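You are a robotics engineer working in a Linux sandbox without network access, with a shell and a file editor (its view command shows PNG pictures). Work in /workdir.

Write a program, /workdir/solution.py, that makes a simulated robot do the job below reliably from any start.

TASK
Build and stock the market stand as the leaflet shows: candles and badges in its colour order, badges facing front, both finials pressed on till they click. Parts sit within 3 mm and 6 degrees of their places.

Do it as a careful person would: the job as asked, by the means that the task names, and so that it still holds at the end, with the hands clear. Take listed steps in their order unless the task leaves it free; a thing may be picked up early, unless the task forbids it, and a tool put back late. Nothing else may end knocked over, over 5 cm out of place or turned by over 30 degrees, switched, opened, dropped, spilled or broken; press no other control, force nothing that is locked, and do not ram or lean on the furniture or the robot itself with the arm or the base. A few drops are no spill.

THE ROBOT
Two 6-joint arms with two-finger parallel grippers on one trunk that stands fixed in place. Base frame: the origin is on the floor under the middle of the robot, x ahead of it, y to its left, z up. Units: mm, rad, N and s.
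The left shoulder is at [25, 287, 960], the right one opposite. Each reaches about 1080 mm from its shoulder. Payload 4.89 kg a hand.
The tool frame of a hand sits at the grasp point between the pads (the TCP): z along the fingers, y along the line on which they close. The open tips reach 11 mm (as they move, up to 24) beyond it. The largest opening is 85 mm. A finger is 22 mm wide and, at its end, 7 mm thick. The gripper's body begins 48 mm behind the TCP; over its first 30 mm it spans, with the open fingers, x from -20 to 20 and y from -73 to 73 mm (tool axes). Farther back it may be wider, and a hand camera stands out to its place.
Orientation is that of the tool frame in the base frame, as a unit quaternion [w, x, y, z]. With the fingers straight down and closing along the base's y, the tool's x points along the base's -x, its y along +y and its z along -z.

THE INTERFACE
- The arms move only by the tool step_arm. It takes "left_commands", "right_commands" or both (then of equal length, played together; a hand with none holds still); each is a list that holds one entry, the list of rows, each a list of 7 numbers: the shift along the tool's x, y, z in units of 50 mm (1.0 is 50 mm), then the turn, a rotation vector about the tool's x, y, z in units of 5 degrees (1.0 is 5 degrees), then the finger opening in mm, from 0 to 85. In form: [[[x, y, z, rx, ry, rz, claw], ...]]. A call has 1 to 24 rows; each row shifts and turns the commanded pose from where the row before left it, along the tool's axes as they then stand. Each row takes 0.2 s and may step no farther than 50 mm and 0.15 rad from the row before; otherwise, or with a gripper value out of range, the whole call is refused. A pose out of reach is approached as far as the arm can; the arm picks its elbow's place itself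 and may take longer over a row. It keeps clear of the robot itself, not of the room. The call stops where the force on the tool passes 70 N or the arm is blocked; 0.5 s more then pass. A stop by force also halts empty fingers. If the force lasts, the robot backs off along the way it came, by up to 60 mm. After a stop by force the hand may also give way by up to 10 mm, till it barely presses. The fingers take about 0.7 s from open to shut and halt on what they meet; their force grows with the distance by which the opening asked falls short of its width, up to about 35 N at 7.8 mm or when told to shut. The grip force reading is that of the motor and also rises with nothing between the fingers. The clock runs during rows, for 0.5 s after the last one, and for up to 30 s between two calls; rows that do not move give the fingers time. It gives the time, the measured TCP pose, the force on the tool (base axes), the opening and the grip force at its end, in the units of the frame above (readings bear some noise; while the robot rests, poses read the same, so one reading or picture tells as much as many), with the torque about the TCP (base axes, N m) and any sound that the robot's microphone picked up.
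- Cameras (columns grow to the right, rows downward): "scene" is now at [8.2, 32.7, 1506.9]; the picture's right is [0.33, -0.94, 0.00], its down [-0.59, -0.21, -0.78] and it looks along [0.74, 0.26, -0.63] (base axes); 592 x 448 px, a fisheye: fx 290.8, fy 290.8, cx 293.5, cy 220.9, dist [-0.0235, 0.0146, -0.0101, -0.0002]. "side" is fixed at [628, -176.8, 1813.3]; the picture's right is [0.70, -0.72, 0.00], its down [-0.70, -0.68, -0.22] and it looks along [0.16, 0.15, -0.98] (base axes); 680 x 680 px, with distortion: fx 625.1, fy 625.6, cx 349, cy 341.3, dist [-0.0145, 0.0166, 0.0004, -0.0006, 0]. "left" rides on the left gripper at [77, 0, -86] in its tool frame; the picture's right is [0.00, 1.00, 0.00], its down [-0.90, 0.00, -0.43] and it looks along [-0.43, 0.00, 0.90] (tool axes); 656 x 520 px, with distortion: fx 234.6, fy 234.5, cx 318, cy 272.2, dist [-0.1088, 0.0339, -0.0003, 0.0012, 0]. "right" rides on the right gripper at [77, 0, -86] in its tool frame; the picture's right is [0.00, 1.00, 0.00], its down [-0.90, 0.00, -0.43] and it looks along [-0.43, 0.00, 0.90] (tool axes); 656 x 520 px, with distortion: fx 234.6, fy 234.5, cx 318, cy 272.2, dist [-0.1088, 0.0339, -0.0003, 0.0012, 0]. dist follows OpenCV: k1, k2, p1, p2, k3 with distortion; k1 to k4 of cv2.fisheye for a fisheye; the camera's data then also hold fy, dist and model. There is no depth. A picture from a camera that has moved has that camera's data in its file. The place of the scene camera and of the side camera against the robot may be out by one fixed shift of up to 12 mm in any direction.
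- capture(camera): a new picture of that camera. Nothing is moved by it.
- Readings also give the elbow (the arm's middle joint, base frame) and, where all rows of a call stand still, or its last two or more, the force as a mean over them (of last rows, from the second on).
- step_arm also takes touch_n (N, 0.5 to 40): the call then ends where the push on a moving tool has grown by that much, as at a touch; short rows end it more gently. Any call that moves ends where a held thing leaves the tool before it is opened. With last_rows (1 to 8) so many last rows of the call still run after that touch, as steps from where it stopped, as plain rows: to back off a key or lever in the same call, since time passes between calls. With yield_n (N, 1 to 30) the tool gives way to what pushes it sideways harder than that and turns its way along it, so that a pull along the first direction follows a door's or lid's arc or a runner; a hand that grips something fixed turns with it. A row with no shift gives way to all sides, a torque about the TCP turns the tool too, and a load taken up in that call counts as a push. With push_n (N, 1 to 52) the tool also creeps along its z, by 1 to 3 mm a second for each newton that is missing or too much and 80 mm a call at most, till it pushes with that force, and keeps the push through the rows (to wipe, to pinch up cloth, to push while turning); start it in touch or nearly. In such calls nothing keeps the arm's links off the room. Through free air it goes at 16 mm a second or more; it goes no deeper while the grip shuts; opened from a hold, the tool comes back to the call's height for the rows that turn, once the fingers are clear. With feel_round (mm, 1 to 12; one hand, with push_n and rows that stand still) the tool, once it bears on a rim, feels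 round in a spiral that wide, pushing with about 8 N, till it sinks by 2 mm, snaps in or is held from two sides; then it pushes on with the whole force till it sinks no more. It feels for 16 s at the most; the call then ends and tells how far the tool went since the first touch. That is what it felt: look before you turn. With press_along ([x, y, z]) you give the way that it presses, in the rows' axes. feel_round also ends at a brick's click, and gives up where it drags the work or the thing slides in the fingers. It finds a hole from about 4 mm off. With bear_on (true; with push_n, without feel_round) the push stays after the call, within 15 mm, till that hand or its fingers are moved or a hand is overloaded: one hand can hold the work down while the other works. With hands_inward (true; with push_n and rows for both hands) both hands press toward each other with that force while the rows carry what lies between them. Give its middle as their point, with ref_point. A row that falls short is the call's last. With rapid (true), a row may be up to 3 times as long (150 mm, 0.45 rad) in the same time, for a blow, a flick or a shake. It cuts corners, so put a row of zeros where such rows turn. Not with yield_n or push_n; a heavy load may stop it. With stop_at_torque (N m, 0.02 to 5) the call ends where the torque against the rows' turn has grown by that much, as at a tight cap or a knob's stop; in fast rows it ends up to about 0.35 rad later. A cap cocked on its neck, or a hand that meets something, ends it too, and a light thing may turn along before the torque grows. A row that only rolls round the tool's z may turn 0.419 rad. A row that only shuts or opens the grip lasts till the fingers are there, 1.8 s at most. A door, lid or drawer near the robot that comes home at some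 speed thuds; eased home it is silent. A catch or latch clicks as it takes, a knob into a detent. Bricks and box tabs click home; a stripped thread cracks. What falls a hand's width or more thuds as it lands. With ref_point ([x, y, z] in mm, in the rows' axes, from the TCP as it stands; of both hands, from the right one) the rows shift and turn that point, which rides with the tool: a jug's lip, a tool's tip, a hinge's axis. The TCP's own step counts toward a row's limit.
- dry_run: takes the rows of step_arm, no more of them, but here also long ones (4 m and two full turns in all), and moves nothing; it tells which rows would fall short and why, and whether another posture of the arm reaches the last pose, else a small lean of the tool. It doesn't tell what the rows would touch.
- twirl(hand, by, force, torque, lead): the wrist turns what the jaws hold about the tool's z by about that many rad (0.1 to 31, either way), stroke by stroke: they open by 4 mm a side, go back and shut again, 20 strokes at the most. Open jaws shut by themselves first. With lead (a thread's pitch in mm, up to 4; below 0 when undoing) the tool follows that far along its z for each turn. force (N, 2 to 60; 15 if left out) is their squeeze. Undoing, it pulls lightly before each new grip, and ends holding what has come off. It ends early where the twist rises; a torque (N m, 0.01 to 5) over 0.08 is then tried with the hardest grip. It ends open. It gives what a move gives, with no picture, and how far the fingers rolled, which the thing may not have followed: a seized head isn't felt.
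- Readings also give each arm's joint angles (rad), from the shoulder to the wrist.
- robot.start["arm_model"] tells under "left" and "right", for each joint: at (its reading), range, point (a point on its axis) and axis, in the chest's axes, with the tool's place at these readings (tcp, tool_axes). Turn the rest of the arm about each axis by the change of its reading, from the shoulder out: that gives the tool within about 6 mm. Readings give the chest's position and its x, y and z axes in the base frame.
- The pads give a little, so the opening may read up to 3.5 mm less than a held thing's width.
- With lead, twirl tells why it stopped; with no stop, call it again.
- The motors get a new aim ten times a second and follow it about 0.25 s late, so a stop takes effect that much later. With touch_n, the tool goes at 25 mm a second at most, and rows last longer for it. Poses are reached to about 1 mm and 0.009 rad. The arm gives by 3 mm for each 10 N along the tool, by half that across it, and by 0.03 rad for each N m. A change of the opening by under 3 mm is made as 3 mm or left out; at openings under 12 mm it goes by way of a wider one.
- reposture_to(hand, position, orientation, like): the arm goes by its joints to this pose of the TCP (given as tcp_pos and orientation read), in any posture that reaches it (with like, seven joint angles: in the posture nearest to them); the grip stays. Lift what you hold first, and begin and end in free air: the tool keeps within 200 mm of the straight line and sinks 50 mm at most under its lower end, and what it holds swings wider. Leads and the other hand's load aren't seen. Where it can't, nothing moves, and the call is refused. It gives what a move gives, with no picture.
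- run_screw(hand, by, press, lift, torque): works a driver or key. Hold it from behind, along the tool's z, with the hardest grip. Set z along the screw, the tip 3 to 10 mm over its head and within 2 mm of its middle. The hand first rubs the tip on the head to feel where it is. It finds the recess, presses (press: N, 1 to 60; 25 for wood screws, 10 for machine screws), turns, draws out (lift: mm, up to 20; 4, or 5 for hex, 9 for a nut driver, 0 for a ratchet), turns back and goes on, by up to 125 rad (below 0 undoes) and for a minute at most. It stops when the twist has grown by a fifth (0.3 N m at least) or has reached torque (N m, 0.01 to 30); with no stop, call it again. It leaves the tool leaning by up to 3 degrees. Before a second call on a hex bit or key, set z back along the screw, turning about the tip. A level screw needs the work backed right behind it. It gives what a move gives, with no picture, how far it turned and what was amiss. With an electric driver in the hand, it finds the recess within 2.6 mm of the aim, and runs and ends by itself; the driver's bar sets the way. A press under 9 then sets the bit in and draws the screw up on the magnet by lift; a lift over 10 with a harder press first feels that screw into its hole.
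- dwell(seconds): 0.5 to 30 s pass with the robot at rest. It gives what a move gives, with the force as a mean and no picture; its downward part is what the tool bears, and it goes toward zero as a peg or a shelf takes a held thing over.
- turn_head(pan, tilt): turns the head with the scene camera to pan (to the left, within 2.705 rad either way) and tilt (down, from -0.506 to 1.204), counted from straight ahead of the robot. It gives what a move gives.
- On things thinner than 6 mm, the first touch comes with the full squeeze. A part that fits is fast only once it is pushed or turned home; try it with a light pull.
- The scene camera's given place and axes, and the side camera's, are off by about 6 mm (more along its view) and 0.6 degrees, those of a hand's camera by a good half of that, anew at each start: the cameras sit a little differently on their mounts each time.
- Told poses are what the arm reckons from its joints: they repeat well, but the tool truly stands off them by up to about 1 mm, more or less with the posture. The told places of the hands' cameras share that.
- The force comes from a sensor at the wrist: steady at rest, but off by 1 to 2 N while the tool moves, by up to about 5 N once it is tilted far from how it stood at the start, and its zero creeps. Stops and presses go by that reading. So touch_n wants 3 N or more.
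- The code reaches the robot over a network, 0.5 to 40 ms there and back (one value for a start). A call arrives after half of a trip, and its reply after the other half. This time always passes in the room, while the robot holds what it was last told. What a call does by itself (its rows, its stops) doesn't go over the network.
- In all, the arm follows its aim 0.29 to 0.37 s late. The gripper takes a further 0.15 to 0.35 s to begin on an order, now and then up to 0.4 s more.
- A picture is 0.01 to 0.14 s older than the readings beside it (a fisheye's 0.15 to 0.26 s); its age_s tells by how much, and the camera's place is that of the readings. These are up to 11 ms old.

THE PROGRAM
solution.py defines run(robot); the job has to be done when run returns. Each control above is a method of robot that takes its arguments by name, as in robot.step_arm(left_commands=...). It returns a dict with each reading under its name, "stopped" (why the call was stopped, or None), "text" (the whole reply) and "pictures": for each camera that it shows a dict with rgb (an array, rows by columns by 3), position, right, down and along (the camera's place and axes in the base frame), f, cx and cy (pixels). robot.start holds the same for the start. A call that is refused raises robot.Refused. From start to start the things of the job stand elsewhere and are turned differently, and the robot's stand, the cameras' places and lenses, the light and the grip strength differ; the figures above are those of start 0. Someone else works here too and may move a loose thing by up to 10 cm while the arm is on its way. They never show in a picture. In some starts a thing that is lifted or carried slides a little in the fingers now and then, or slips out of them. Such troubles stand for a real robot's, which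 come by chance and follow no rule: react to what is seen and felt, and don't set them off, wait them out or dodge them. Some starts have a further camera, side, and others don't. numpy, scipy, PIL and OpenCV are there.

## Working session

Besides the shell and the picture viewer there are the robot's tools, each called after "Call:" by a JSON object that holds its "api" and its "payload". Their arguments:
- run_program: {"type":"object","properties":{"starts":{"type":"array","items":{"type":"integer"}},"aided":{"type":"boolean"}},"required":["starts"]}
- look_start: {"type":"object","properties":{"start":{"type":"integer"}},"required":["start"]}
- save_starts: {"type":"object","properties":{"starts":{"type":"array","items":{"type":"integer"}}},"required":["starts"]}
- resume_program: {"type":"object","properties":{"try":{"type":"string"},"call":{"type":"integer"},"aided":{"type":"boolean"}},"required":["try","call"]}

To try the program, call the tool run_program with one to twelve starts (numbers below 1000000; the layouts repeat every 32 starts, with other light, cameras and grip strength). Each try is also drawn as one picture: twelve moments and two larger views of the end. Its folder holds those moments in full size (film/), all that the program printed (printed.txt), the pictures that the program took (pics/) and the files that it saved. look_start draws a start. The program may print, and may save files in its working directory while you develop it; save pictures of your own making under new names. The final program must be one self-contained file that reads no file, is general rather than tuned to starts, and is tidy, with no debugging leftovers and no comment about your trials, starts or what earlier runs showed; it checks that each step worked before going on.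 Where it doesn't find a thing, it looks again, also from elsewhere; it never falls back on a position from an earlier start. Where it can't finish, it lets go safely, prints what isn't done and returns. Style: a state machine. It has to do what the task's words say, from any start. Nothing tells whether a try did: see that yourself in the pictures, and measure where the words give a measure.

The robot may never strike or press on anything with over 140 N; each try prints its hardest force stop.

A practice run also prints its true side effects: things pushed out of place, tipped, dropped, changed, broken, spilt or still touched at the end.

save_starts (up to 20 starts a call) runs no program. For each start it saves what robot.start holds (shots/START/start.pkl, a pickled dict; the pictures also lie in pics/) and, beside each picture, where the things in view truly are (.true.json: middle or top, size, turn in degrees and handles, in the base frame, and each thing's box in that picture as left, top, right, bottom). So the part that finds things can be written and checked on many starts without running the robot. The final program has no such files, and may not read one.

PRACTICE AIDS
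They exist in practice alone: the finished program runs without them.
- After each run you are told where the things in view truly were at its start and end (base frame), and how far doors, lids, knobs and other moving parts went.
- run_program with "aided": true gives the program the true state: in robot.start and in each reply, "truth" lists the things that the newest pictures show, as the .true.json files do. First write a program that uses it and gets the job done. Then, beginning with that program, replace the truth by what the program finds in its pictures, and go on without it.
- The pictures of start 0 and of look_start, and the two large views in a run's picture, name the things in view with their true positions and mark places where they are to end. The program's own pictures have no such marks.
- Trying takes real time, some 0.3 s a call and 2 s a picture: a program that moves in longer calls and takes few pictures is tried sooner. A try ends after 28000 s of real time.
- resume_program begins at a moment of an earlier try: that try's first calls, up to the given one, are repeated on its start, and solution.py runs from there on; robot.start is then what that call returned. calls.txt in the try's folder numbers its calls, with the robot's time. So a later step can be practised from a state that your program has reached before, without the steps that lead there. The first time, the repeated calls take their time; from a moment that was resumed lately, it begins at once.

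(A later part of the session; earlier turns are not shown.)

View /workdir/v/a.png

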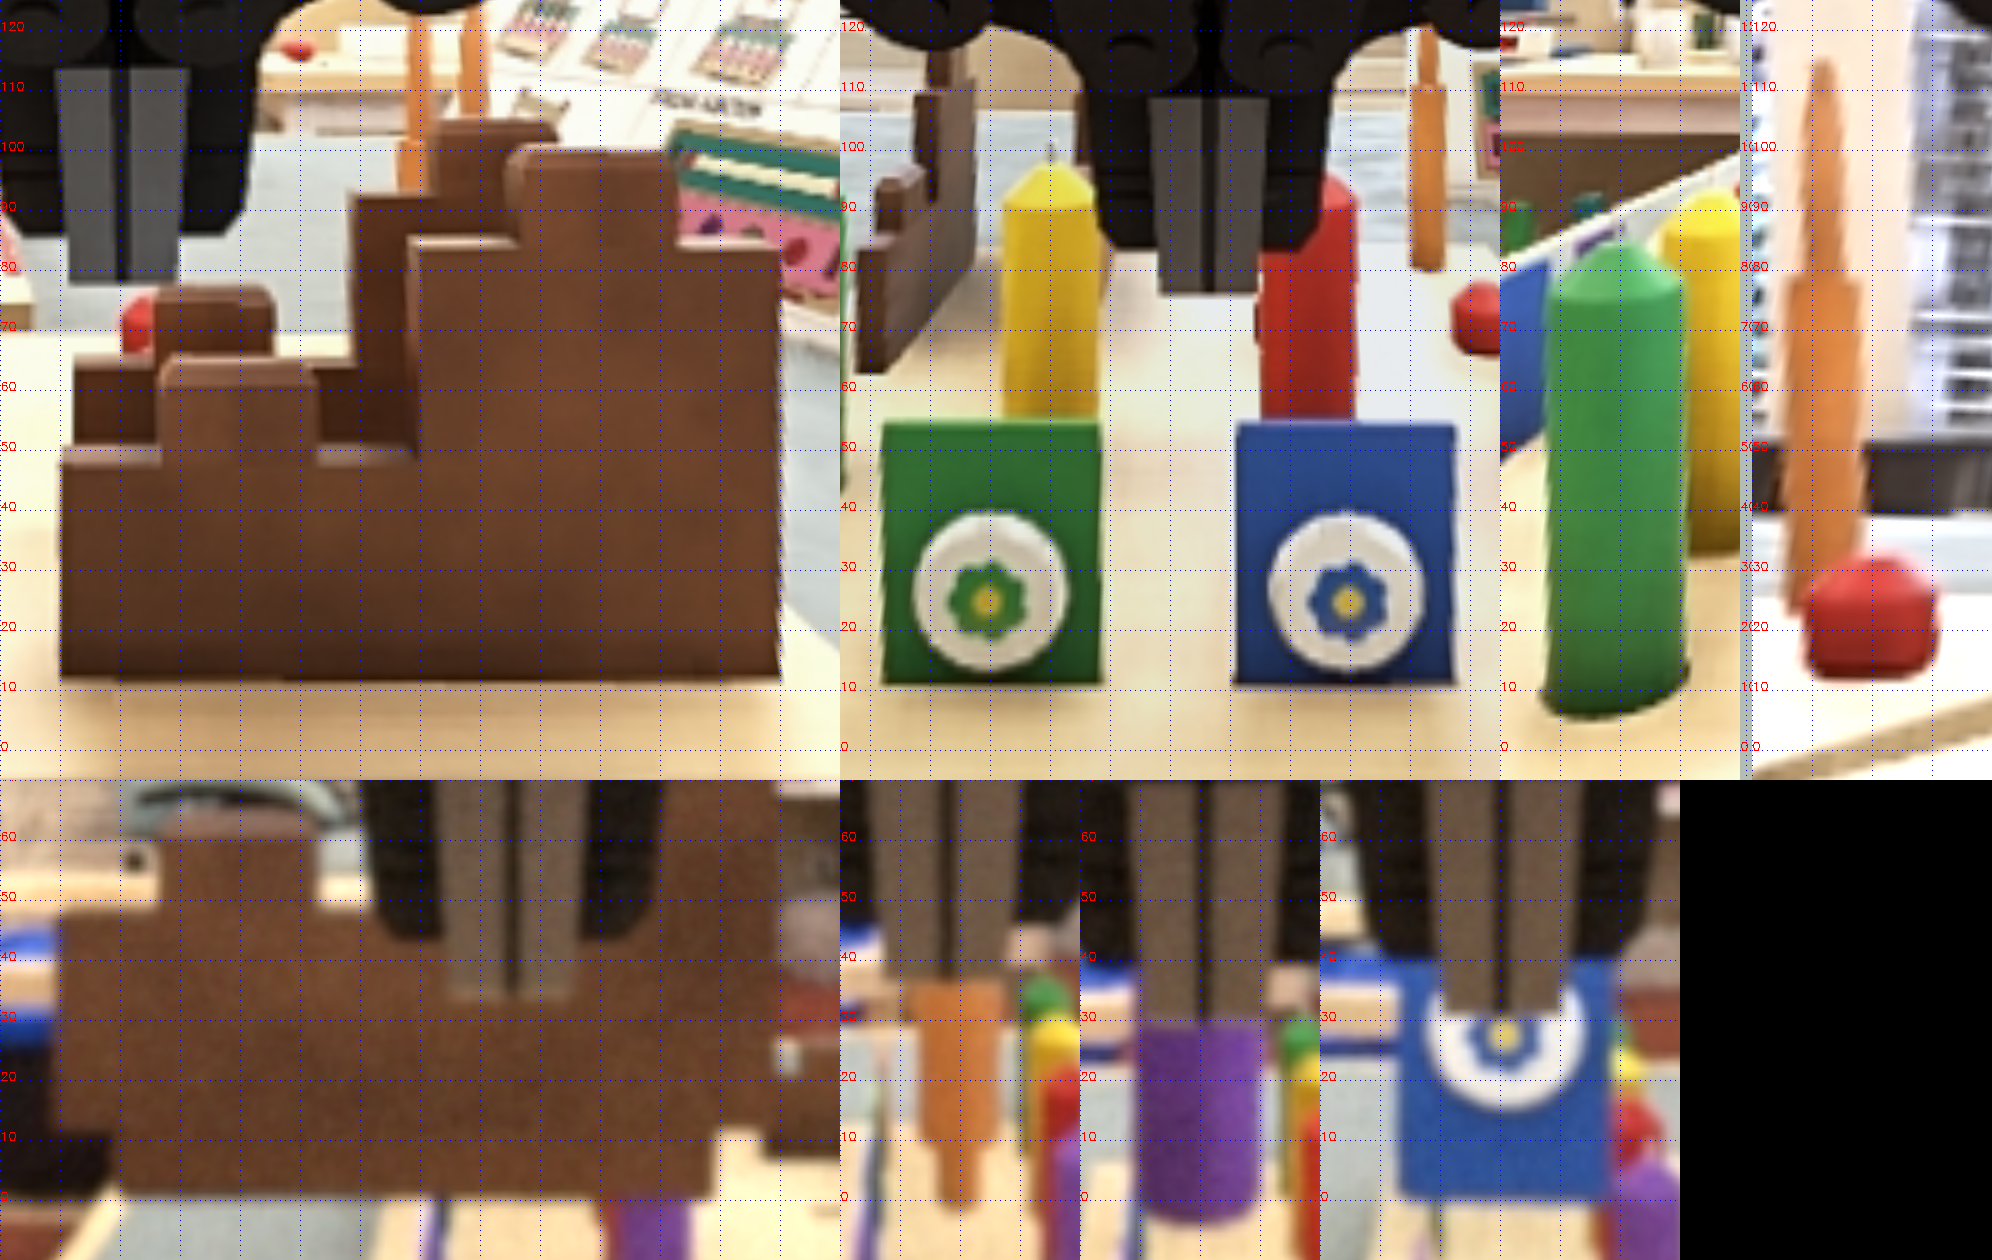

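```bash
cd /workdir; ls; ls src dev; cat src/a_geom.py src/b_shapes.py
```

```text
dev
pics
runs
sheet.py
shots
solution.py
src
start0
tab.py
v
dev:
a_geom.py
b_shapes.py
c_fit.py
col.py
leaf0.py
lib.py
m2.py
meas.py
mont.py
rect.py
sheet2.py
t_find.py
t_leaf.py
t_mask.py
t_prof.py
t_tray.py
x1.py
x2.py
x3.py
x4.py
xlib.py

src:
a_geom.py
b_shapes.py
c_fit.py
d_find.py
e_arm.py
import itertools

import cv2
import numpy as np
from scipy.ndimage import gaussian_filter1d
from scipy.spatial.transform import Rotation

# ---------------------------------------------------------------------------
# Geometry helpers (mm; poses are 4 x 4 matrices)
# ---------------------------------------------------------------------------

EX, EY, EZ = np.eye(3)


def unit(v):
    v = np.asarray(v, float)
    return v / np.maximum(np.linalg.norm(v, axis=-1, keepdims=True), 1e-9)


def pose(position=(0, 0, 0), axes=None):
    T = np.eye(4)
    T[:3, 3] = position
    if axes is not None:
        T[:3, :3] = axes
    return T


def shift(x=0.0, y=0.0, z=0.0):
    return pose((x, y, z))


def spin(vector):
    """Rotation matrix of a rotation vector in rad."""
    return cv2.Rodrigues(np.asarray(vector, float))[0]


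def turn(axis, degrees):
    return pose(axes=spin(np.asarray(axis, float) * np.radians(degrees)))


def rotvec(R):
    return Rotation.from_matrix(R[:3, :3]).as_rotvec()


def inverse(T):
    return pose(-T[:3, :3].T @ T[:3, 3], T[:3, :3].T)


def carry(T, points):
    return np.asarray(points, float) @ T[:3, :3].T + T[:3, 3]


def nudged(T, twist):
    """T shifted and turned by a small twist given in its own axes."""
    return T @ pose(twist[:3], spin(twist[3:]))


def twist_between(A, B):
    D = inverse(A) @ B
    return np.r_[D[:3, 3], rotvec(D)]


def distance(A, B):
    return float(np.linalg.norm(A[:3, 3] - B[:3, 3]))


def angle(A, B):
    return float(np.degrees(np.linalg.norm(rotvec(A[:3, :3].T @ B[:3, :3]))))


def yaw_of(T):
    return float(np.degrees(np.arctan2(T[1, 0], T[0, 0])))


def lean_of(T):
    return float(np.degrees(np.arccos(np.clip(T[2, 2], -1, 1))))


def at_height(T, z):
    return pose((T[0, 3], T[1, 3], z), T[:3, :3])


# ---------------------------------------------------------------------------
# Shapes
# ---------------------------------------------------------------------------

OUTLINE, RIM, PAINT = 0, 1, 2


class Shape:
    """Edges for the camera to match, boxes that hide or block, and marks of colour."""

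    def __init__(self):
        self.rows = []          # point, tangent, two faces' normals, ways and widths, kind
        self.boxes = []         # middle and half size of boxes that enclose it
        self.cores = []         # the same of boxes that it encloses
        self.rounds = []        # radius, bottom and top of turned sections
        self.marks = []         # point, colour, and weight (below 0: not of that colour)

    def box(self, low, high, core=1.0):
        low, high = np.array(low, float), np.array(high, float)
        self.boxes.append(np.r_[(low + high) / 2, np.abs(high - low) / 2])
        self.cores.append(self.boxes[-1] * (1, 1, 1, core, core, 1))
        return self

    def sample(self, point, tangent, face_a, face_b, kind):
        self.rows.append(np.r_[point, tangent, face_a[0], face_a[1], face_a[2],
                               face_b[0], face_b[1], face_b[2], kind])

    def edge(self, a, b, face_a, face_b, kind=OUTLINE, step=4.0):
        """A straight edge; a face is its normal, its way from the edge and its width."""
        a, b = np.array(a, float), np.array(b, float)
        length = np.linalg.norm(b - a)
        margin = min(1.5, length * 0.3) / length
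        for s in np.linspace(margin, 1 - margin, max(2, int(length / step))):
            self.sample(a + s * (b - a), unit(b - a), face_a, face_b, kind)
        return self

    def prism(self, outline, low, high, axes=np.eye(3), kind=OUTLINE, step=4.0):
        """An anticlockwise outline drawn out along the third of the axes; a hole runs clockwise."""
        u, v, w = np.asarray(axes, float)
        corners = [x * u + y * v for x, y in outline]
        for before, a, b in zip(np.roll(corners, 1, 0), corners, np.roll(corners, -1, 0)):
            along, earlier = unit(b - a), unit(a - before)
            out, length = np.cross(along, w), np.linalg.norm(b - a)
            for level, up in ((high, w), (low, -w)):
                self.edge(a + level * w, b + level * w, (up, -out, 10), (out, -up, high - low), kind, step)
            if kind == OUTLINE and np.cross(earlier, along) @ w > 0:
                self.edge(a + low * w, a + high * w, (out, along, length),
                          (np.cross(earlier, w), -earlier, np.linalg.norm(a - before)), kind, min(step, 2.0))
        return self

    def block(self, length, width, height, step=4.0):
        x, y = length / 2, width / 2
        self.prism([(-x, -y), (x, -y), (x, y), (-x, y)], 0, height, step=step)
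        return self.box((-x, -y, 0), (x, y, height))

    def slot(self, x, y, length, width, low, high):
        a, b = length / 2, width / 2
        return self.prism([(x - a, y - b), (x - a, y + b), (x + a, y + b), (x + a, y - b)],
                          low, high, kind=RIM, step=3.0)

    def bore(self, x, y, radius, low, high):
        for out in compass(int(8 + 1.5 * radius)):
            for level, up in ((high, EZ), (low, -EZ)):
                self.sample(radius * out + (x, y, level), np.cross(EZ, out),
                            (up, out, 5), (-out, -up, high - low), RIM)
        return self

    def turned(self, radius, low, high, ends=(-1, 1)):
        self.rounds.append((radius, low, high))
        for out in compass(int(10 + 2 * radius)):
            for end in ends:
                self.sample(radius * out + (0, 0, high if end > 0 else low), np.cross(EZ, out),
                            (end * EZ, -out, 2 * radius), (out, -end * EZ, high - low), OUTLINE)
        return self.box((-radius, -radius, low), (radius, radius, high), core=0.68)

    def mark(self, xs, ys, z, colour, weight, T=np.eye(4)):
        """A grid of marks that share the weight."""
        points = [(x, y, z) for x in xs for y in ys]
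        self.marks += [(carry(T, p), colour, weight / len(points)) for p in points]
        return self

    def mark_top(self, length, width, z, colour, ring=0.5):
        """Marks just inside a top face, and just outside it, where its colour ends."""
        x, y = length / 2, width / 2
        xs, ys = np.linspace(5 - x, x - 5, 11), np.linspace(4 - y, y - 4, 2 + int(width / 45))
        self.mark(xs, ys, z, colour, 1.0)
        return self.mark(xs, (-y - 8, y + 8), z, colour, -ring).mark((-x - 8, x + 8), ys, z, colour, -ring / 2)

    def done(self):
        self.rows, self.boxes, self.cores = np.array(self.rows), np.array(self.boxes), np.array(self.cores)
        return self

    def edges_from(self, eye):
        """The edge samples, with the flanks of turned sections as seen from eye."""
        flanks = Shape()
        reach, towards = np.hypot(*eye[:2]), np.arctan2(eye[1], eye[0])
        front = np.array([np.cos(towards), np.sin(towards), 0])
        for radius, low, high in self.rounds:
            for sign in (-1, 1) if reach > 1.3 * radius else ():
                out = spin(sign * np.arccos(radius / reach) * EZ) @ front
                flanks.edge(radius * out + low * EZ, radius * out + high * EZ,
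                            (front, -out, 2 * radius), (-front, -out, 2 * radius), step=2.5)
        return np.vstack([self.rows, *flanks.rows])


def compass(count):
    return [np.array([np.cos(a), np.sin(a), 0]) for a in np.linspace(0, 2 * np.pi, count, endpoint=False)]


def finger_reach(opening):
    """How far the finger tips stand beyond the TCP."""
    return float(np.sqrt(57.5 ** 2 - (opening / 2 - 5.7) ** 2) - 33.0)


def finger_boxes(opening):
    """Middle and half size, in the tool's axes, of boxes that enclose the fingers."""
    inner, tip = opening / 2, finger_reach(opening)
    shape = Shape()
    for side in (-1, 1):
        shape.box((-11, side * inner, tip - 38), (11, side * (inner + 7.5), tip))
        shape.box((-13.5, side * (inner + 5), tip - 42), (13.5, side * (inner + 14), tip - 5))
        shape.box((-20, side * inner * 0.6, -52), (20, side * (inner + 28), tip - 37))
        shape.box((-14, side * inner, -52), (14, side * min(inner + 44, 73), tip - 52))
    return np.array(shape.boxes)


PALM = np.array(Shape().box((-20, -73, -80), (20, 73, -48)).boxes)
HAND_BODY = np.array(Shape().box((-20, -73, -80), (20, 73, -48)).box((-42, -48, -290), (42, 48, -78))
                     .box((20, -32, -130), (102, 32, -70)).boxes)


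# ---------------------------------------------------------------------------
# The kit. A part's origin is the middle of its foot; the fingers close along its y.
# ---------------------------------------------------------------------------

TABLE_Z = 740.0
RACK_Z = 756.0
TRAY_TOP = 18.0
ROW = np.array([-1.5, -0.5, 0.5, 1.5])
SHEET = turn(EX, 60.0)          # the leaflet's face from the middle of its foot: x right, y up the page


def base_shape():
    shape = Shape().block(300, 140, 20).mark_top(300, 140, 20, "wood")
    for x in (-1, 1):
        shape.slot(125 * x, 0, 9.9, 101, 5, 20)
        shape.edge((110 * x, -62, 20.3), (110 * x, -69, 20.3), (EZ, -x * EX, 7), (EZ, x * EX, 10), PAINT, 2)
    shape.edge((-110, -62, 20.3), (110, -62, 20.3), (EZ, -EY, 7), (EZ, EY, 10), PAINT)
    shape.mark((-125, 125), np.linspace(-40, 40, 5), 20, "dark", 0.5)
    return shape.mark(np.linspace(-100, 100, 9), (-65,), 20, "red", 0.4)


def side_shape():
    outline = [(-50, 0), (50, 0), (50, 15), (60, 15), (60, 87), (43, 87), (43, 100), (17, 100), (17, 87),
               (0, 87), (0, 51), (-17, 51), (-17, 64), (-43, 64), (-43, 51), (-60, 51), (-60, 15), (-50, 15)]
    shape = Shape().prism(outline, -4.5, 4.5, (EX, EZ, -EY), step=3)
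    for x0, x1, z0, z1 in ((-50, 50, 0, 15), (-60, 60, 15, 51), (0, 60, 51, 87),
                           (-43, -17, 51, 64), (17, 43, 87, 100)):
        shape.box((x0, -4.5, z0), (x1, 4.5, z1))
    return shape


def shelf_shape(colour):
    shape = Shape().block(280, 54, 12).mark_top(280, 54, 12, colour)
    for x in (-1, 1):
        shape.slot(125 * x, 0, 10, 27, 0, 12)
        if colour == "teal":
            shape.bore(100 * x, 0, 3.85, 0, 12)
    for i in ROW:
        if colour == "teal":
            shape.slot(44 * i, 0, 37, 2.8, 0, 12)
        else:
            shape.bore(54 * i, 0, 11.7, 0, 12)
    return shape


def sign_shape():
    shape = Shape().block(224, 16, 36).bore(-100, 0, 4.35, 0, 36).bore(100, 0, 4.35, 0, 36)
    return shape.mark_top(224, 16, 36, "white", ring=0.7).mark((-100, 100), (0,), 36, "dark", 0.2)


def tray_shape():
    shape = Shape().block(240, 290, TRAY_TOP, step=6).mark_top(240, 290, TRAY_TOP, "wood")
    return shape.mark((35, 90), (30, 70, 110), 50, "brown", 0.4)


def leaflet_shape():
    shape = Shape().prism([(-215, 0), (215, 0), (215, 300), (-215, 300)], -2, 0, SHEET[:3, :3].T, step=8)
    for up in range(0, 300, 30):
        low, high = carry(SHEET, (-215, up, 0)), carry(SHEET, (215, up + 30, 0))
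        shape.box(low, (215, 200, high[2]), core=0.0)
    across = np.linspace(45, 150, 6)
    shape.mark(across, (24, 38), 0, "reddish", 1.0, SHEET).mark(across, (52, 70), 0, "greenish", 0.7, SHEET)
    shape.mark((-195, -175, -35, -15, 10, 195), (20, 60), 0, "white", 0.5, SHEET)
    return shape.mark((-125, -105, -85), (32, 52), 0, "white", -0.3, SHEET)


SHAPES = {name: shape.done() for name, shape in {
    "base": base_shape(),
    "tray": tray_shape(),
    "leaflet": leaflet_shape(),
    "side": side_shape(),
    "candle shelf": shelf_shape("pink"),
    "badge shelf": shelf_shape("teal"),
    "sign": sign_shape(),
    "badge": Shape().block(36, 2, 56, step=3).box((-13, -5, 17), (13, -1, 43), core=0.7),
    "candle": Shape().turned(11, 0, 73, ends=(-1,)).box((-6, -6, 73), (6, 6, 85), core=0.2),
    "post": Shape().turned(3.5, 0, 12, (-1,)).turned(7, 12, 82).turned(4, 82, 119, (1,)).turned(2.6, 119, 127, (1,)),
    "finial": Shape().turned(10, 0, 10, ends=(-1,)).box((-7, -7, 10), (7, 7, 18), core=0.5)
                     .mark((-4, 4), (-4, 4), 12, "red", 1.0).mark((-16, 16), (-16, 16), 8, "red", -1.0),
}.items()}


class Thing:
    """Something in the room. Its pose counts from its parent, from the tool that holds it, or from the base frame."""

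    def __init__(self, kind, colour, T, parent=None):
        self.kind, self.colour, self.shape = kind, colour, SHAPES[kind]
        self.pose, self.parent, self.holder = T, parent, None
        self.pivot = np.zeros(3)

    def __str__(self):
        return f"{self.colour} {self.kind}"

    def world(self, view=None):
        if self.holder:
            return (view.tool if view and view.hand is self.holder else self.holder.tool) @ self.pose
        return self.parent.world() @ self.pose if self.parent else self.pose

    def lineage(self):
        return [self] + (self.parent.lineage() if self.parent else [])

    def put(self, T, parent=None):
        """Let it rest at the pose T in the base frame, and go with the parent from now on."""
        self.pose = inverse(parent.world()) @ T if parent else T
        self.parent, self.holder, self.pivot = parent, None, np.zeros(3)
```

```bash
cd /workdir; cat src/c_fit.py src/d_find.py
```

```text
# ---------------------------------------------------------------------------
# Pictures, and fitting shapes to their edges
# ---------------------------------------------------------------------------

EDGE_NOISE = 0.8                # pixels; generous, as neighbouring samples err together
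MOUNT_SPREAD = (4.0, 0.45)      # mm and degrees by which a camera may sit off its told place
POSE_SPREAD = (0.2, 0.04)       # the same for the pose that a picture was taken from

TABLE_COLOUR = np.array([163.0, 168.0, 161.0])      # what the table top is balanced to

# Colour: hue range in degrees, saturation range, brightness range.
COLOURS = {
    "wood": ((20, 70), (0.09, 0.62), (90, 999)),
    "cream": ((-180, 180), (0.0, 0.45), (110, 999)),
    "white": ((-180, 180), (0.0, 0.135), (196, 999)),
    "dark": ((-180, 180), (0.0, 1.0), (0, 150)),
    "reddish": ((-45, 12), (0.22, 1.0), (60, 999)),
    "greenish": ((90, 200), (0.14, 1.0), (30, 999)),
    "brown": ((5, 34), (0.25, 0.9), (18, 190)),
    "amber": ((16, 40), (0.45, 1.0), (70, 999)),
    "teal": ((162, 198), (0.33, 1.0), (35, 999)),
    "pink": ((-72, -10), (0.06, 0.7), (70, 999)),
    "red": ((-14, 11), (0.45, 1.0), (45, 999)),
    "orange": ((14, 40), (0.55, 1.0), (60, 999)),
    "yellow": ((40, 64), (0.5, 1.0), (70, 999)),
    "green": ((95, 156), (0.3, 1.0), (25, 999)),
    "blue": ((204, 240), (0.4, 1.0), (30, 999)),
    "purple": ((250, 296), (0.3, 1.0), (30, 999)),
}


def is_colour(rgb, name):
    hsv = cv2.cvtColor(np.asarray(rgb, np.float32).reshape(-1, 1, 3), cv2.COLOR_RGB2HSV)
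    hue, sat, val = [channel.reshape(rgb.shape[:-1]) for channel in hsv[:, 0].T]
    (h0, h1), (s0, s1), (v0, v1) = COLOURS[name]
    return ((hue - h0) % 360 <= h1 - h0) & (sat >= s0) & (sat <= s1) & (val >= v0) & (val <= v1)


def level_grid(xs, ys, cell, z):
    x, y = np.meshgrid(np.arange(*xs, cell), np.arange(*ys, cell), indexing="ij")
    return np.stack([x, y, np.full_like(x, z)], -1)


def camera_pose(picture):
    u, _, vt = np.linalg.svd(np.array([picture["right"], picture["down"], picture["along"]], float).T)
    return pose(picture["position"], u @ vt)


class View:
    """A hand camera's picture with the pose that it was taken from."""

    def __init__(self, hand, picture, opening):
        self.hand, self.opening = hand, opening
        self.rgb = np.asarray(picture["rgb"], np.float32)
        self.told_tool = camera_pose(picture) @ inverse(hand.told_mount)
        self.focal = np.array([picture["f"], picture.get("fy", picture["f"])], float)
        self.centre = np.array([picture["cx"], picture["cy"]], float)
        self.dist = np.r_[picture.get("dist", []), np.zeros(5)][:5]
        self.wobble = np.zeros(6)
        self.balance()

    def balance(self):
        """Even out exposure and colour cast by the grey of the table top."""
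        points = level_grid((620, 1060), (-520, 560), 10.0, TABLE_Z).reshape(-1, 3)
        seen = self.colours(self.pixels(points[self.shows(points)]))
        grey = seen[(seen.min(1) > 0.78 * seen.max(1)) & (seen[:, 1] > seen[:, 0] - 8) & (seen[:, 1] < 225)]
        if len(grey) > 300:
            self.hand.gain = (TABLE_COLOUR / np.median(grey, 0)).astype(np.float32)
        self.rgb = self.rgb * self.hand.gain

    @property
    def eye(self):
        return nudged(self.told_tool @ self.hand.mount, self.wobble)

    @property
    def tool(self):
        return self.eye @ inverse(self.hand.mount)

    def lens(self, local):
        """Pixels of points given in the camera's axes."""
        k1, k2, p1, p2, k3 = self.dist
        depth = np.maximum(local[..., 2], 1.0)
        x, y = local[..., 0] / depth, local[..., 1] / depth
        r2 = np.minimum(x * x + y * y, 3.5)
        radial = 1 + r2 * (k1 + r2 * (k2 + r2 * k3))
        bent = np.stack([x * radial + 2 * p1 * x * y + p2 * (r2 + 2 * x * x),
                         y * radial + p1 * (r2 + 2 * y * y) + 2 * p2 * x * y], -1)
        return np.clip(bent, -9, 9) * self.focal + self.centre

    def pixels(self, points):
        return self.lens(carry(inverse(self.eye), points))

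    def inside(self, uv, margin=6):
        height, width = self.rgb.shape[:2]
        return ((uv[..., 0] > margin) & (uv[..., 0] < width - 1 - margin)
                & (uv[..., 1] > margin) & (uv[..., 1] < height - 1 - margin))

    def shows(self, points):
        """Which points are in the picture and not behind the gripper."""
        gripper = np.vstack([finger_boxes(self.opening), PALM])
        shown = self.inside(self.pixels(points))
        shown[shown] = ~hidden(self.eye[:3, 3], points[shown], [(self.tool, gripper)], 1.0, 2.0)
        return shown

    def colours(self, uv):
        flat = uv.reshape(-1, 2).astype(np.float32)
        padded = np.zeros((-(-max(len(flat), 1) // 512) * 512, 2), np.float32)
        padded[:len(flat)] = flat
        out = cv2.remap(self.rgb, padded.reshape(-1, 512, 2), None, cv2.INTER_LINEAR,
                        borderMode=cv2.BORDER_REPLICATE)
        return out.reshape(-1, 3)[:len(flat)].reshape(*uv.shape[:-1], 3)


def hidden(eye, points, solids, grow, slack):
    """Which points are hidden from eye by the solids, each a pose with its boxes."""
    blocked = np.zeros(len(points), bool)
    for T, boxes in solids:
        back = inverse(T)
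        start = carry(back, eye)
        ray = carry(back, points) - start
        length = np.linalg.norm(ray, axis=1)
        ray = np.where(np.abs(ray) < 1e-6, 1e-6, ray)[:, None]
        half = np.maximum(boxes[:, 3:] + grow, 0.05)
        a, b = (boxes[:, :3] - half - start) / ray, (boxes[:, :3] + half - start) / ray
        enter, leave = np.minimum(a, b).max(2), np.maximum(a, b).min(2)
        blocked |= ((enter < leave) & (leave > 0) & (enter < (1 - slack / length)[:, None])).any(1)
    return blocked


def visible_edges(view, thing, others):
    """A thing's edge samples that the view shows: rows, pixels, outward normals, creases and trust."""
    T, eye = thing.world(view), view.eye[:3, 3]
    local_eye = carry(inverse(T), eye)
    rows = thing.shape.edges_from(local_eye)
    sight = unit(local_eye - rows[:, :3])
    shows_a, shows_b = (sight * rows[:, 6:9]).sum(1) > 0.03, (sight * rows[:, 13:16]).sum(1) > 0.03
    keep = np.where(rows[:, 20] == OUTLINE, shows_a | shows_b, shows_a) & view.shows(carry(T, rows[:, :3]))
    rows, shows_a, shows_b = rows[keep], shows_a[keep], shows_b[keep]
    world = carry(T, rows[:, :3])
    uv = view.pixels(world)
    along = view.pixels(carry(T, rows[:, :3] + rows[:, 3:6])) - uv
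    normal = unit(along[:, ::-1] * (1, -1))
    width_a, width_b = [((view.pixels(carry(T, rows[:, :3] + rows[:, i:i + 3] * rows[:, i + 3:i + 4])) - uv)
                         * normal).sum(1) for i in (9, 16)]
    normal *= -np.sign(np.where(shows_a, width_a, width_b))[:, None]
    narrow = (shows_a & (np.abs(width_a) < 2.2)) | (shows_b & (np.abs(width_b) < 2.2) & (rows[:, 20] == OUTLINE))
    crease = shows_a & shows_b & (rows[:, 20] == OUTLINE)
    keep = (np.linalg.norm(along, axis=1) > 0.25) & ~(narrow & crease)
    keep &= ~hidden(eye, world, [(T, thing.shape.cores)], -0.4, 1.2)
    keep &= ~hidden(eye, world, [(o.world(view), o.shape.boxes) for o in others if o is not thing], 0.3, 3.0)
    trust = np.where(narrow, 0.4, 1.0) * np.where(crease, 0.6, 1.0)
    return rows[keep], uv[keep], normal[keep], crease[keep], trust[keep]


class Match:
    """For each of a thing's edge samples in a view, the edges within reach pixels that could be it."""

    def __init__(self, view, thing, others, reach):
        self.view, self.thing = view, thing
        rows, uv, self.normal, self.crease, trust = visible_edges(view, thing, others)
        self.points, kind = rows[:, :3], rows[:, 20]
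        if len(rows) == 0:
            return
        across = np.arange(-reach - 3, reach + 3.1, 0.5)
        tangent = self.normal[:, ::-1] * (1, -1)
        grid = (uv[:, None, None] + across[None, :, None, None] * self.normal[:, None, None]
                + np.array([-1.5, -0.5, 0.5, 1.5])[None, None, :, None] * tangent[:, None, None])
        profile = view.colours(grid).mean(2)
        slope = 2 * gaussian_filter1d(profile, 1.3, axis=1, order=1, mode="nearest")
        strength = np.linalg.norm(slope, axis=2)
        own = is_colour(profile, thing.colour)
        if (kind == PAINT).any():
            own = np.where((kind == PAINT)[:, None], is_colour(profile, "red"), own | is_colour(profile, "red"))
        here, before, after = strength[:, 6:-6], strength[:, 5:-7], strength[:, 7:-5]
        good = (here > before) & (here >= after) & (here > 4.0) & (own[:, 3:-9] | own[:, 1:-11])
        good &= (kind != RIM)[:, None] | (slope[:, 6:-6].sum(2) < 0)
        score = np.where(good, here, 0.0)
        score = np.where(score > 0.3 * score.max(1, keepdims=True), score, 0.0)
        offset = across[6:-6] + 0.25 * (before - after) / np.minimum(before + after - 2 * here, -1e-6)
        best = np.argsort(-score, 1)[:, :3]
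        score = np.take_along_axis(score, best, 1)
        self.found = ((uv * self.normal).sum(1)[:, None]
                      + np.where(score > 0, np.take_along_axis(offset, best, 1), 1e3))
        self.trust = trust[:, None] * np.minimum(score / 15.0, 1.0)

    def errors(self):
        """Pixels from each sample to its nearest candidate, their weights, and the samples in the camera's axes."""
        local = carry(inverse(self.view.eye) @ self.thing.world(self.view), self.points)
        errors = self.found - (self.view.lens(local) * self.normal).sum(1)[:, None]
        nearest = np.abs(errors).argmin(1)[:, None]
        return np.take_along_axis(errors, nearest, 1)[:, 0], np.take_along_axis(self.trust, nearest, 1)[:, 0], local


def matches_of(views, things, others, reach):
    found = [Match(view, thing, others, reach) for view in views for thing in things]
    return [match for match in found if len(match.points)]


def edge_count(views, things, others):
    """How many of the things' outline samples lie on an edge of the pictures, and how many are in sight."""
    errors = [m.errors()[0][~m.crease] for m in matches_of(views, things, others, 2)]
    errors = np.concatenate(errors) if errors else np.zeros(0)
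    return int((np.abs(errors) < 1.2).sum()), len(errors)


def agreement(views, things, others):
    found, in_sight = edge_count(views, things, others)
    return found / max(in_sight, 10)


def fit(views, free, others, reaches=(6, 3, 2), calibrate=False):
    """Move things until their edges lie on those of the pictures.

    free maps each thing to the spread that its pose may have: mm along and degrees about its
    own axes. With calibrate the cameras' mounts move too.
    """
    hands = list(dict.fromkeys(view.hand for view in views)) if calibrate else []
    owners = {**free, **dict.fromkeys(views, POSE_SPREAD), **dict.fromkeys(hands, MOUNT_SPREAD)}
    column = {owner: slice(6 * i, 6 * i + 6) for i, owner in enumerate(owners)}
    spread = np.array([np.repeat(values, 6 // len(values)) for values in owners.values()], float)
    stiffness = 1 / np.maximum(np.c_[spread[:, :3], np.radians(spread[:, 3:])].ravel(), 1e-6) ** 2
    start = {thing: thing.pose @ pose(thing.pivot) for thing in free}

    for reach in reaches:
        matches = matches_of(views, free, others, reach)
        for cutoff in np.geomspace(reach + 1.0, max(1.2, reach / 3), 4):
            drift = np.concatenate([twist_between(start[t], t.pose @ pose(t.pivot)) for t in free]
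                                   + [v.wobble for v in views] + [twist_between(h.told_mount, h.mount) for h in hands])
            H, g = np.diag(stiffness), -stiffness * drift
            for match in matches:
                view = match.view
                error, weight, local = match.errors()
                weight = weight * np.maximum(1 - (error / cutoff) ** 2, 0) ** 2 / EDGE_NOISE ** 2
                uv = view.lens(local)
                slope = np.stack([((view.lens(local + 0.05 * e) - uv) * match.normal).sum(1) / 0.05
                                  for e in np.eye(3)], 1)
                blocks = {}
                for thing in match.thing.lineage():
                    if thing in free:
                        frame = inverse(view.eye) @ thing.world(view) @ pose(thing.pivot)
                        own = slope @ frame[:3, :3]
                        blocks[thing] = np.c_[own, np.cross(carry(inverse(frame), local), own)]
                if match.thing.holder is not view.hand:
                    for owner in (view, view.hand) if calibrate else (view,):
                        blocks[owner] = -np.c_[slope, np.cross(local, slope)]
                J, used = np.hstack(list(blocks.values())), np.r_[tuple(column[owner] for owner in blocks)]
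                H[np.ix_(used, used)] += J.T @ (J * weight[:, None])
                g[used] += J.T @ (weight * np.clip(error, -50, 50))
            step = np.linalg.solve(H, g)
            for thing in free:
                thing.pose = nudged(thing.pose @ pose(thing.pivot), step[column[thing]]) @ pose(-thing.pivot)
            for view in views:
                view.wobble = view.wobble + step[column[view]]
            for hand in hands:
                hand.mount = nudged(hand.mount, step[column[hand]])


# ---------------------------------------------------------------------------
# Finding things on the table
# ---------------------------------------------------------------------------

WORK_AREA = ((520.0, 1280.0), (-640.0, 700.0))
CELL = 4.0


class ColourMap:
    """What some views say about the colours on level planes over the table: 1 yes, -1 no, 0 not seen."""

    def __init__(self, views, known=(), area=WORK_AREA):
        self.views, self.area = views, area
        self.solids = [(thing.world(), thing.shape.boxes) for thing in known]
        self.levels, self.layers = {}, {}

    def level(self, z):
        if z not in self.levels:
            points = level_grid(*self.area, CELL, z)
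            flat, self.levels[z] = points.reshape(-1, 3), []
            for view in self.views:
                seen = view.shows(flat)
                seen[seen] = ~hidden(view.eye[:3, 3], flat[seen], self.solids, 2.0, 6.0)
                self.levels[z].append((seen.reshape(points.shape[:2]), view.colours(view.pixels(points))))
        return self.levels[z]

    def layer(self, z, colour):
        z = TABLE_Z + 6.0 * round((z - TABLE_Z) / 6.0)
        if (z, colour) not in self.layers:
            votes = sum(seen * (2.0 * is_colour(rgb, colour) - 1) for seen, rgb in self.level(z))
            count = sum(seen.astype(float) for seen, _ in self.level(z))
            self.layers[z, colour] = np.pad((votes / np.maximum(count, 1)).astype(np.float32), 60)
        return self.layers[z, colour]

    def places(self, marks, stance, yaws, count):
        """The best level places for a thing with these marks that stands like stance: score and pose."""
        points = carry(stance, [point for point, _, _ in marks])
        layers = [self.layer(point[2], colour) for point, (_, colour, _) in zip(points, marks)]
        weights = np.array([weight for _, _, weight in marks], np.float32)
        rows, columns = np.array(layers[0].shape) - 120
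        scores = np.zeros((len(yaws), rows, columns), np.float32)
        for score, yaw in zip(scores, yaws):
            cells = np.round(carry(turn(EZ, yaw), points)[:, :2] / CELL).astype(int) + 60
            for (i, j), layer, weight in zip(cells, layers, weights / np.abs(weights).sum()):
                score += weight * layer[i:i + rows, j:j + columns]
        found = []
        for _ in range(count):
            k, i, j = np.unravel_index(scores.argmax(), scores.shape)
            place = shift(self.area[0][0] + i * CELL, self.area[1][0] + j * CELL) @ turn(EZ, yaws[k]) @ stance
            found.append((float(scores[k, i, j]), place))
            alike = np.abs((np.asarray(yaws) - yaws[k] + 180) % 360 - 180) < 20
            scores[alike, max(i - 4, 0):i + 5, max(j - 4, 0):j + 5] = -9
        return found


FULL_TURN, HALF_TURN = np.arange(-180, 180, 3.0), np.arange(-90, 90, 2.0)
ON_TABLE = (6, 6, 0.3, 0.05, 0.05, 3)
ON_RACK = (8, 8, 6, 1, 6, 3)
```

```bash
cd /workdir; cat src/e_arm.py dev/lib.py dev/x4.py
```

```text
# ---------------------------------------------------------------------------
# The arms
# ---------------------------------------------------------------------------

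DOWN = turn(EY, 180)            # the tool with its fingers down and its camera on the robot's side
ARM_LENGTH = 817.0              # upper arm and forearm
WRIST_LINK, TOOL_LENGTH = 100.0, 242.0
MAX_STRETCH = ARM_LENGTH - 9.0
MAX_ROLL = 168.0
WRIST_BOX = np.array([[0, 0, 0, 55, 55, 55]], float)


class Trouble(Exception):
    """A step did not work out."""


def tool_pose(position, yaw=0.0, tilt=0.0, cant=0.0):
    """Tilt swings the fingers away from the camera's side; cant swings them along the closing line."""
    return pose(position) @ turn(EZ, yaw) @ turn(EX, cant) @ turn(EY, -tilt) @ DOWN


def tool_angles(T):
    yaw, cant, pitch = Rotation.from_matrix((T @ DOWN)[:3, :3]).as_euler("ZXY", degrees=True)
    return np.array([yaw, -pitch, cant])


class Hand:
    """One arm with its gripper and camera."""

    def __init__(self, robot, name):
        self.robot, self.name = robot, name
        self.sign = 1.0 if name == "left" else -1.0
        start, model = robot.start, robot.start["arm_model"][name]
        points = np.array(model["point"], float)
        self.shoulder = points[0] + start["chest position"]
        self.offset = float((points[5] - points[0]) @ np.array(model["axis"][1]))
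        u, _, vt = np.linalg.svd(np.array(model["tool_axes"], float).T)
        self.told_mount = inverse(pose(start[name + "_tcp_pos"], u @ vt)) @ camera_pose(start["pictures"][name])
        self.mount, self.gain = self.told_mount.copy(), np.ones(3, np.float32)
        self.claw, self.load = 85.0, None
        self.note(start)

    def note(self, reply):
        w, x, y, z = reply[self.name + "_orientation"]
        self.tool = pose(reply[self.name + "_tcp_pos"], Rotation.from_quat([x, y, z, w]).as_matrix())
        self.force = np.array(reply[self.name + "_force"], float)
        self.opening = float(reply[self.name + "_opening"])
        self.stopped, self.text = reply.get("stopped"), reply.get("text", "")

    def posture(self, T):
        """Stretch of the arm, roll of the last joint, and the places of the wrist's joints, for a tool pose."""
        z = T[:3, 2]
        wrist = T[:3, 3] - TOOL_LENGTH * z
        dx, dy, _ = wrist - self.shoulder
        heading = np.arctan2(dy, dx) - np.arcsin(np.clip(self.offset / np.hypot(dx, dy), -1, 1))
        across = np.array([-np.sin(heading), np.cos(heading), 0])
        link = unit(np.cross(z, across))
        knuckle = wrist - WRIST_LINK * link
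        forearm_end = knuckle - self.offset * across
        roll = np.degrees(np.arctan2(np.cross(link, T[:3, 0]) @ z, -link @ T[:3, 0]))
        return float(np.linalg.norm(forearm_end - self.shoulder)), float(roll), (knuckle, forearm_end)

    def reaches(self, T):
        stretch, roll, _ = self.posture(T)
        return stretch <= MAX_STRETCH and abs(roll) <= MAX_ROLL

    def within_reach(self, T):
        """The pose, drawn level toward the shoulder as far as is needed to reach it."""
        for _ in range(8):
            excess = self.posture(T)[0] - MAX_STRETCH
            if excess <= 0:
                break
            T = pose(unit((self.shoulder - T[:3, 3]) * (1, 1, 0)) * (excess + 1.0)) @ T
        return T

    def solids(self, T, opening):
        wrist = [(pose(point), WRIST_BOX) for point in self.posture(T)[2]]
        return [(T, np.vstack([finger_boxes(opening), HAND_BODY]))] + wrist

    def line(self, A, B, step=45.0):
        """Poses from A to B, turning the way round that the last joint allows."""
        first, last = tool_angles(A), tool_angles(B)
        wanted = self.posture(B)[1] - self.posture(A)[1]
        change = last - first
        change[0] -= 360 * np.round((change[0] - wanted) / 360)
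        count = int(max(1, np.ceil(distance(A, B) / step), np.ceil(np.abs(change).sum() / 8.0)))
        poses = [tool_pose(A[:3, 3] + s * (B[:3, 3] - A[:3, 3]), *(first + s * change))
                 for s in np.arange(1, count + 1) / count]
        return [self.within_reach(T) for T in poses[:-1]] + [B]

    def follow(self, poses, **options):
        """Go through the poses; False where the move was stopped."""
        rows, last = [], self.tool
        for T in poses:
            twist = twist_between(last, T)
            count = int(max(1, np.ceil(np.linalg.norm(twist[:3]) / 49), np.ceil(np.linalg.norm(twist[3:]) / 0.145)))
            for i in range(count):
                along = spin(twist[3:] * i / count).T @ twist[:3]
                rows.append([*along / count / 50, *np.degrees(twist[3:]) / count / 5])
            last = T
        for chunk in np.array_split(np.array(rows), -(-len(rows) // 24)):
            self.send(chunk, **options)
            if self.stopped:
                return False
        return True

    def send(self, rows, **options):
        commands = [[[float(v) for v in row] + [float(self.claw)] for row in rows]]
        self.note(self.robot.step_arm(**{self.name + "_commands": commands}, **options))

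    def go(self, T, step=45.0, **options):
        return self.follow(self.line(self.tool, T, step), **options)

    def grip(self, opening):
        self.claw = opening
        self.send(np.zeros((1, 6)))

    def look(self):
        reply = self.robot.capture(camera=self.name)
        view = View(self, reply["pictures"][self.name], self.opening)
        self.tool = view.told_tool
        return view


import glob,pickle,sys,os,json,time
def source(skip=()): return ''.join(open(f).read() for f in sorted(glob.glob('/workdir/src/*.py')) if os.path.basename(f)[0] not in skip)
exec(compile(source(),'src','exec'))
np.set_printoptions(suppress=True,precision=2,linewidth=200)
class FakeRobot:
    def __init__(s,n): s.start=pickle.load(open(f'/workdir/shots/{n%32}/start.pkl','rb'))
def truth(n):
    th={}
    for f in glob.glob(f'/workdir/shots/{n%32}/pics/*.true.json'):
        for t in json.load(open(f))['things']: th[(t['name'],tuple(t['centre']))]=t
    return [th[k] for k in sorted(th)]
def draw(v,things,k=2,allt=None):
    im=cv2.resize(np.clip(v.rgb[:,:,::-1],0,255).astype(np.uint8),None,fx=k,fy=k,interpolation=cv2.INTER_CUBIC)
    for m in matches_of([v],things,allt or things,2):
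        e,w,loc=m.errors()
        for p,ee in zip(v.lens(loc),e):
            c=(0,255,0) if abs(ee)<.5 else (0,200,255) if abs(ee)<1.2 else (0,0,255)
            cv2.circle(im,tuple(np.round(((p+.5)*k-.5)*8).astype(int)),7,c,-1,cv2.LINE_AA,3)
    return im
def grid(ims,c,name='/workdir/v/a.png'):
    ims=list(ims)
    while len(ims)%c: ims.append(ims[0]*0)
    cv2.imwrite(name,np.vstack([np.hstack(ims[i:i+c]) for i in range(0,len(ims),c)]))
def P(x,y,z,yaw=0): return shift(x,y,z)@turn(EZ,yaw)
class R0:
    def __init__(s,st): s.start=st
SURV=[1,5,6,9,12,15,17,21,26,27,28,30]
def survey(n):
    st,sh=pickle.load(open(f'/workdir/runs/007_start{n}/shots.pkl','rb')); r=R0(st)
    H={k:Hand(r,k) for k in('left','right')}
    return H,[View(H[s['cam']],s,s['opening']) for s in sh]
KIND={'stall stand base':('base','wood'),'badge shelf':('badge shelf','teal'),'candle shelf':('candle shelf','pink'),'stall sign':('sign','cream')}
def true_things(n):
    out={}
    for t in truth(n):
        if t['name'] in KIND:
            k,c=KIND[t['name']]; x,y,z=t['centre']; T=P(x,y,z-t['size'][2]/2,t['yaw'])
            if k=='base': T=T@shift(0,1,0)
            out[k]=Thing(k,c,T); out[k].tilt=t['tilt']
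    c=np.array([t['centre'] for t in truth(n) if t['name']=='stall candle']); yaw=[t['yaw'] for t in truth(n) if t['name']=='stall candle'][0]
    out['tray']=Thing('tray','wood',P(*c.mean(0)[:2],740,yaw)@shift(0,55,0))
    return out
import pickle
def run(robot):
    shots=[]
    H={n:Hand(robot,n) for n in ('left','right')}
    def snap(h,tag):
        r=robot.capture(camera=h.name); d=dict(r['pictures'][h.name]); d.update(cam=h.name,tag=tag,opening=h.opening,tool=h.tool); shots.append(d)
    def view(h,p,yaw=0,tilt=0):
        T=h.within_reach(tool_pose(p,yaw,tilt)); ok=h.go(T); snap(h,f'{p} {yaw} {tilt}')
        if not ok or distance(T,h.tool)>2: print(h.name,p,ok,h.stopped,round(distance(T,h.tool),1))
    L,R=H['left'],H['right']
    L.claw=R.claw=20
    L.go(tool_pose((480,450,1050)))
    view(R,(860,-290,1000)); view(R,(880,-240,980),0,20); view(R,(790,10,1000)); view(R,(870,10,1000),0,20)
    view(R,(800,20,960),70); view(R,(800,-60,960),-60)
    view(R,(900,-20,950),0,45)
    R.go(tool_pose((480,-450,1050)))
    view(L,(800,320,1000)); view(L,(900,320,980),0,10); view(L,(820,260,950),-70); view(L,(820,340,950),70); view(L,(820,60,1000))
    pickle.dump((robot.start,shots),open('shots.pkl','wb'))
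```

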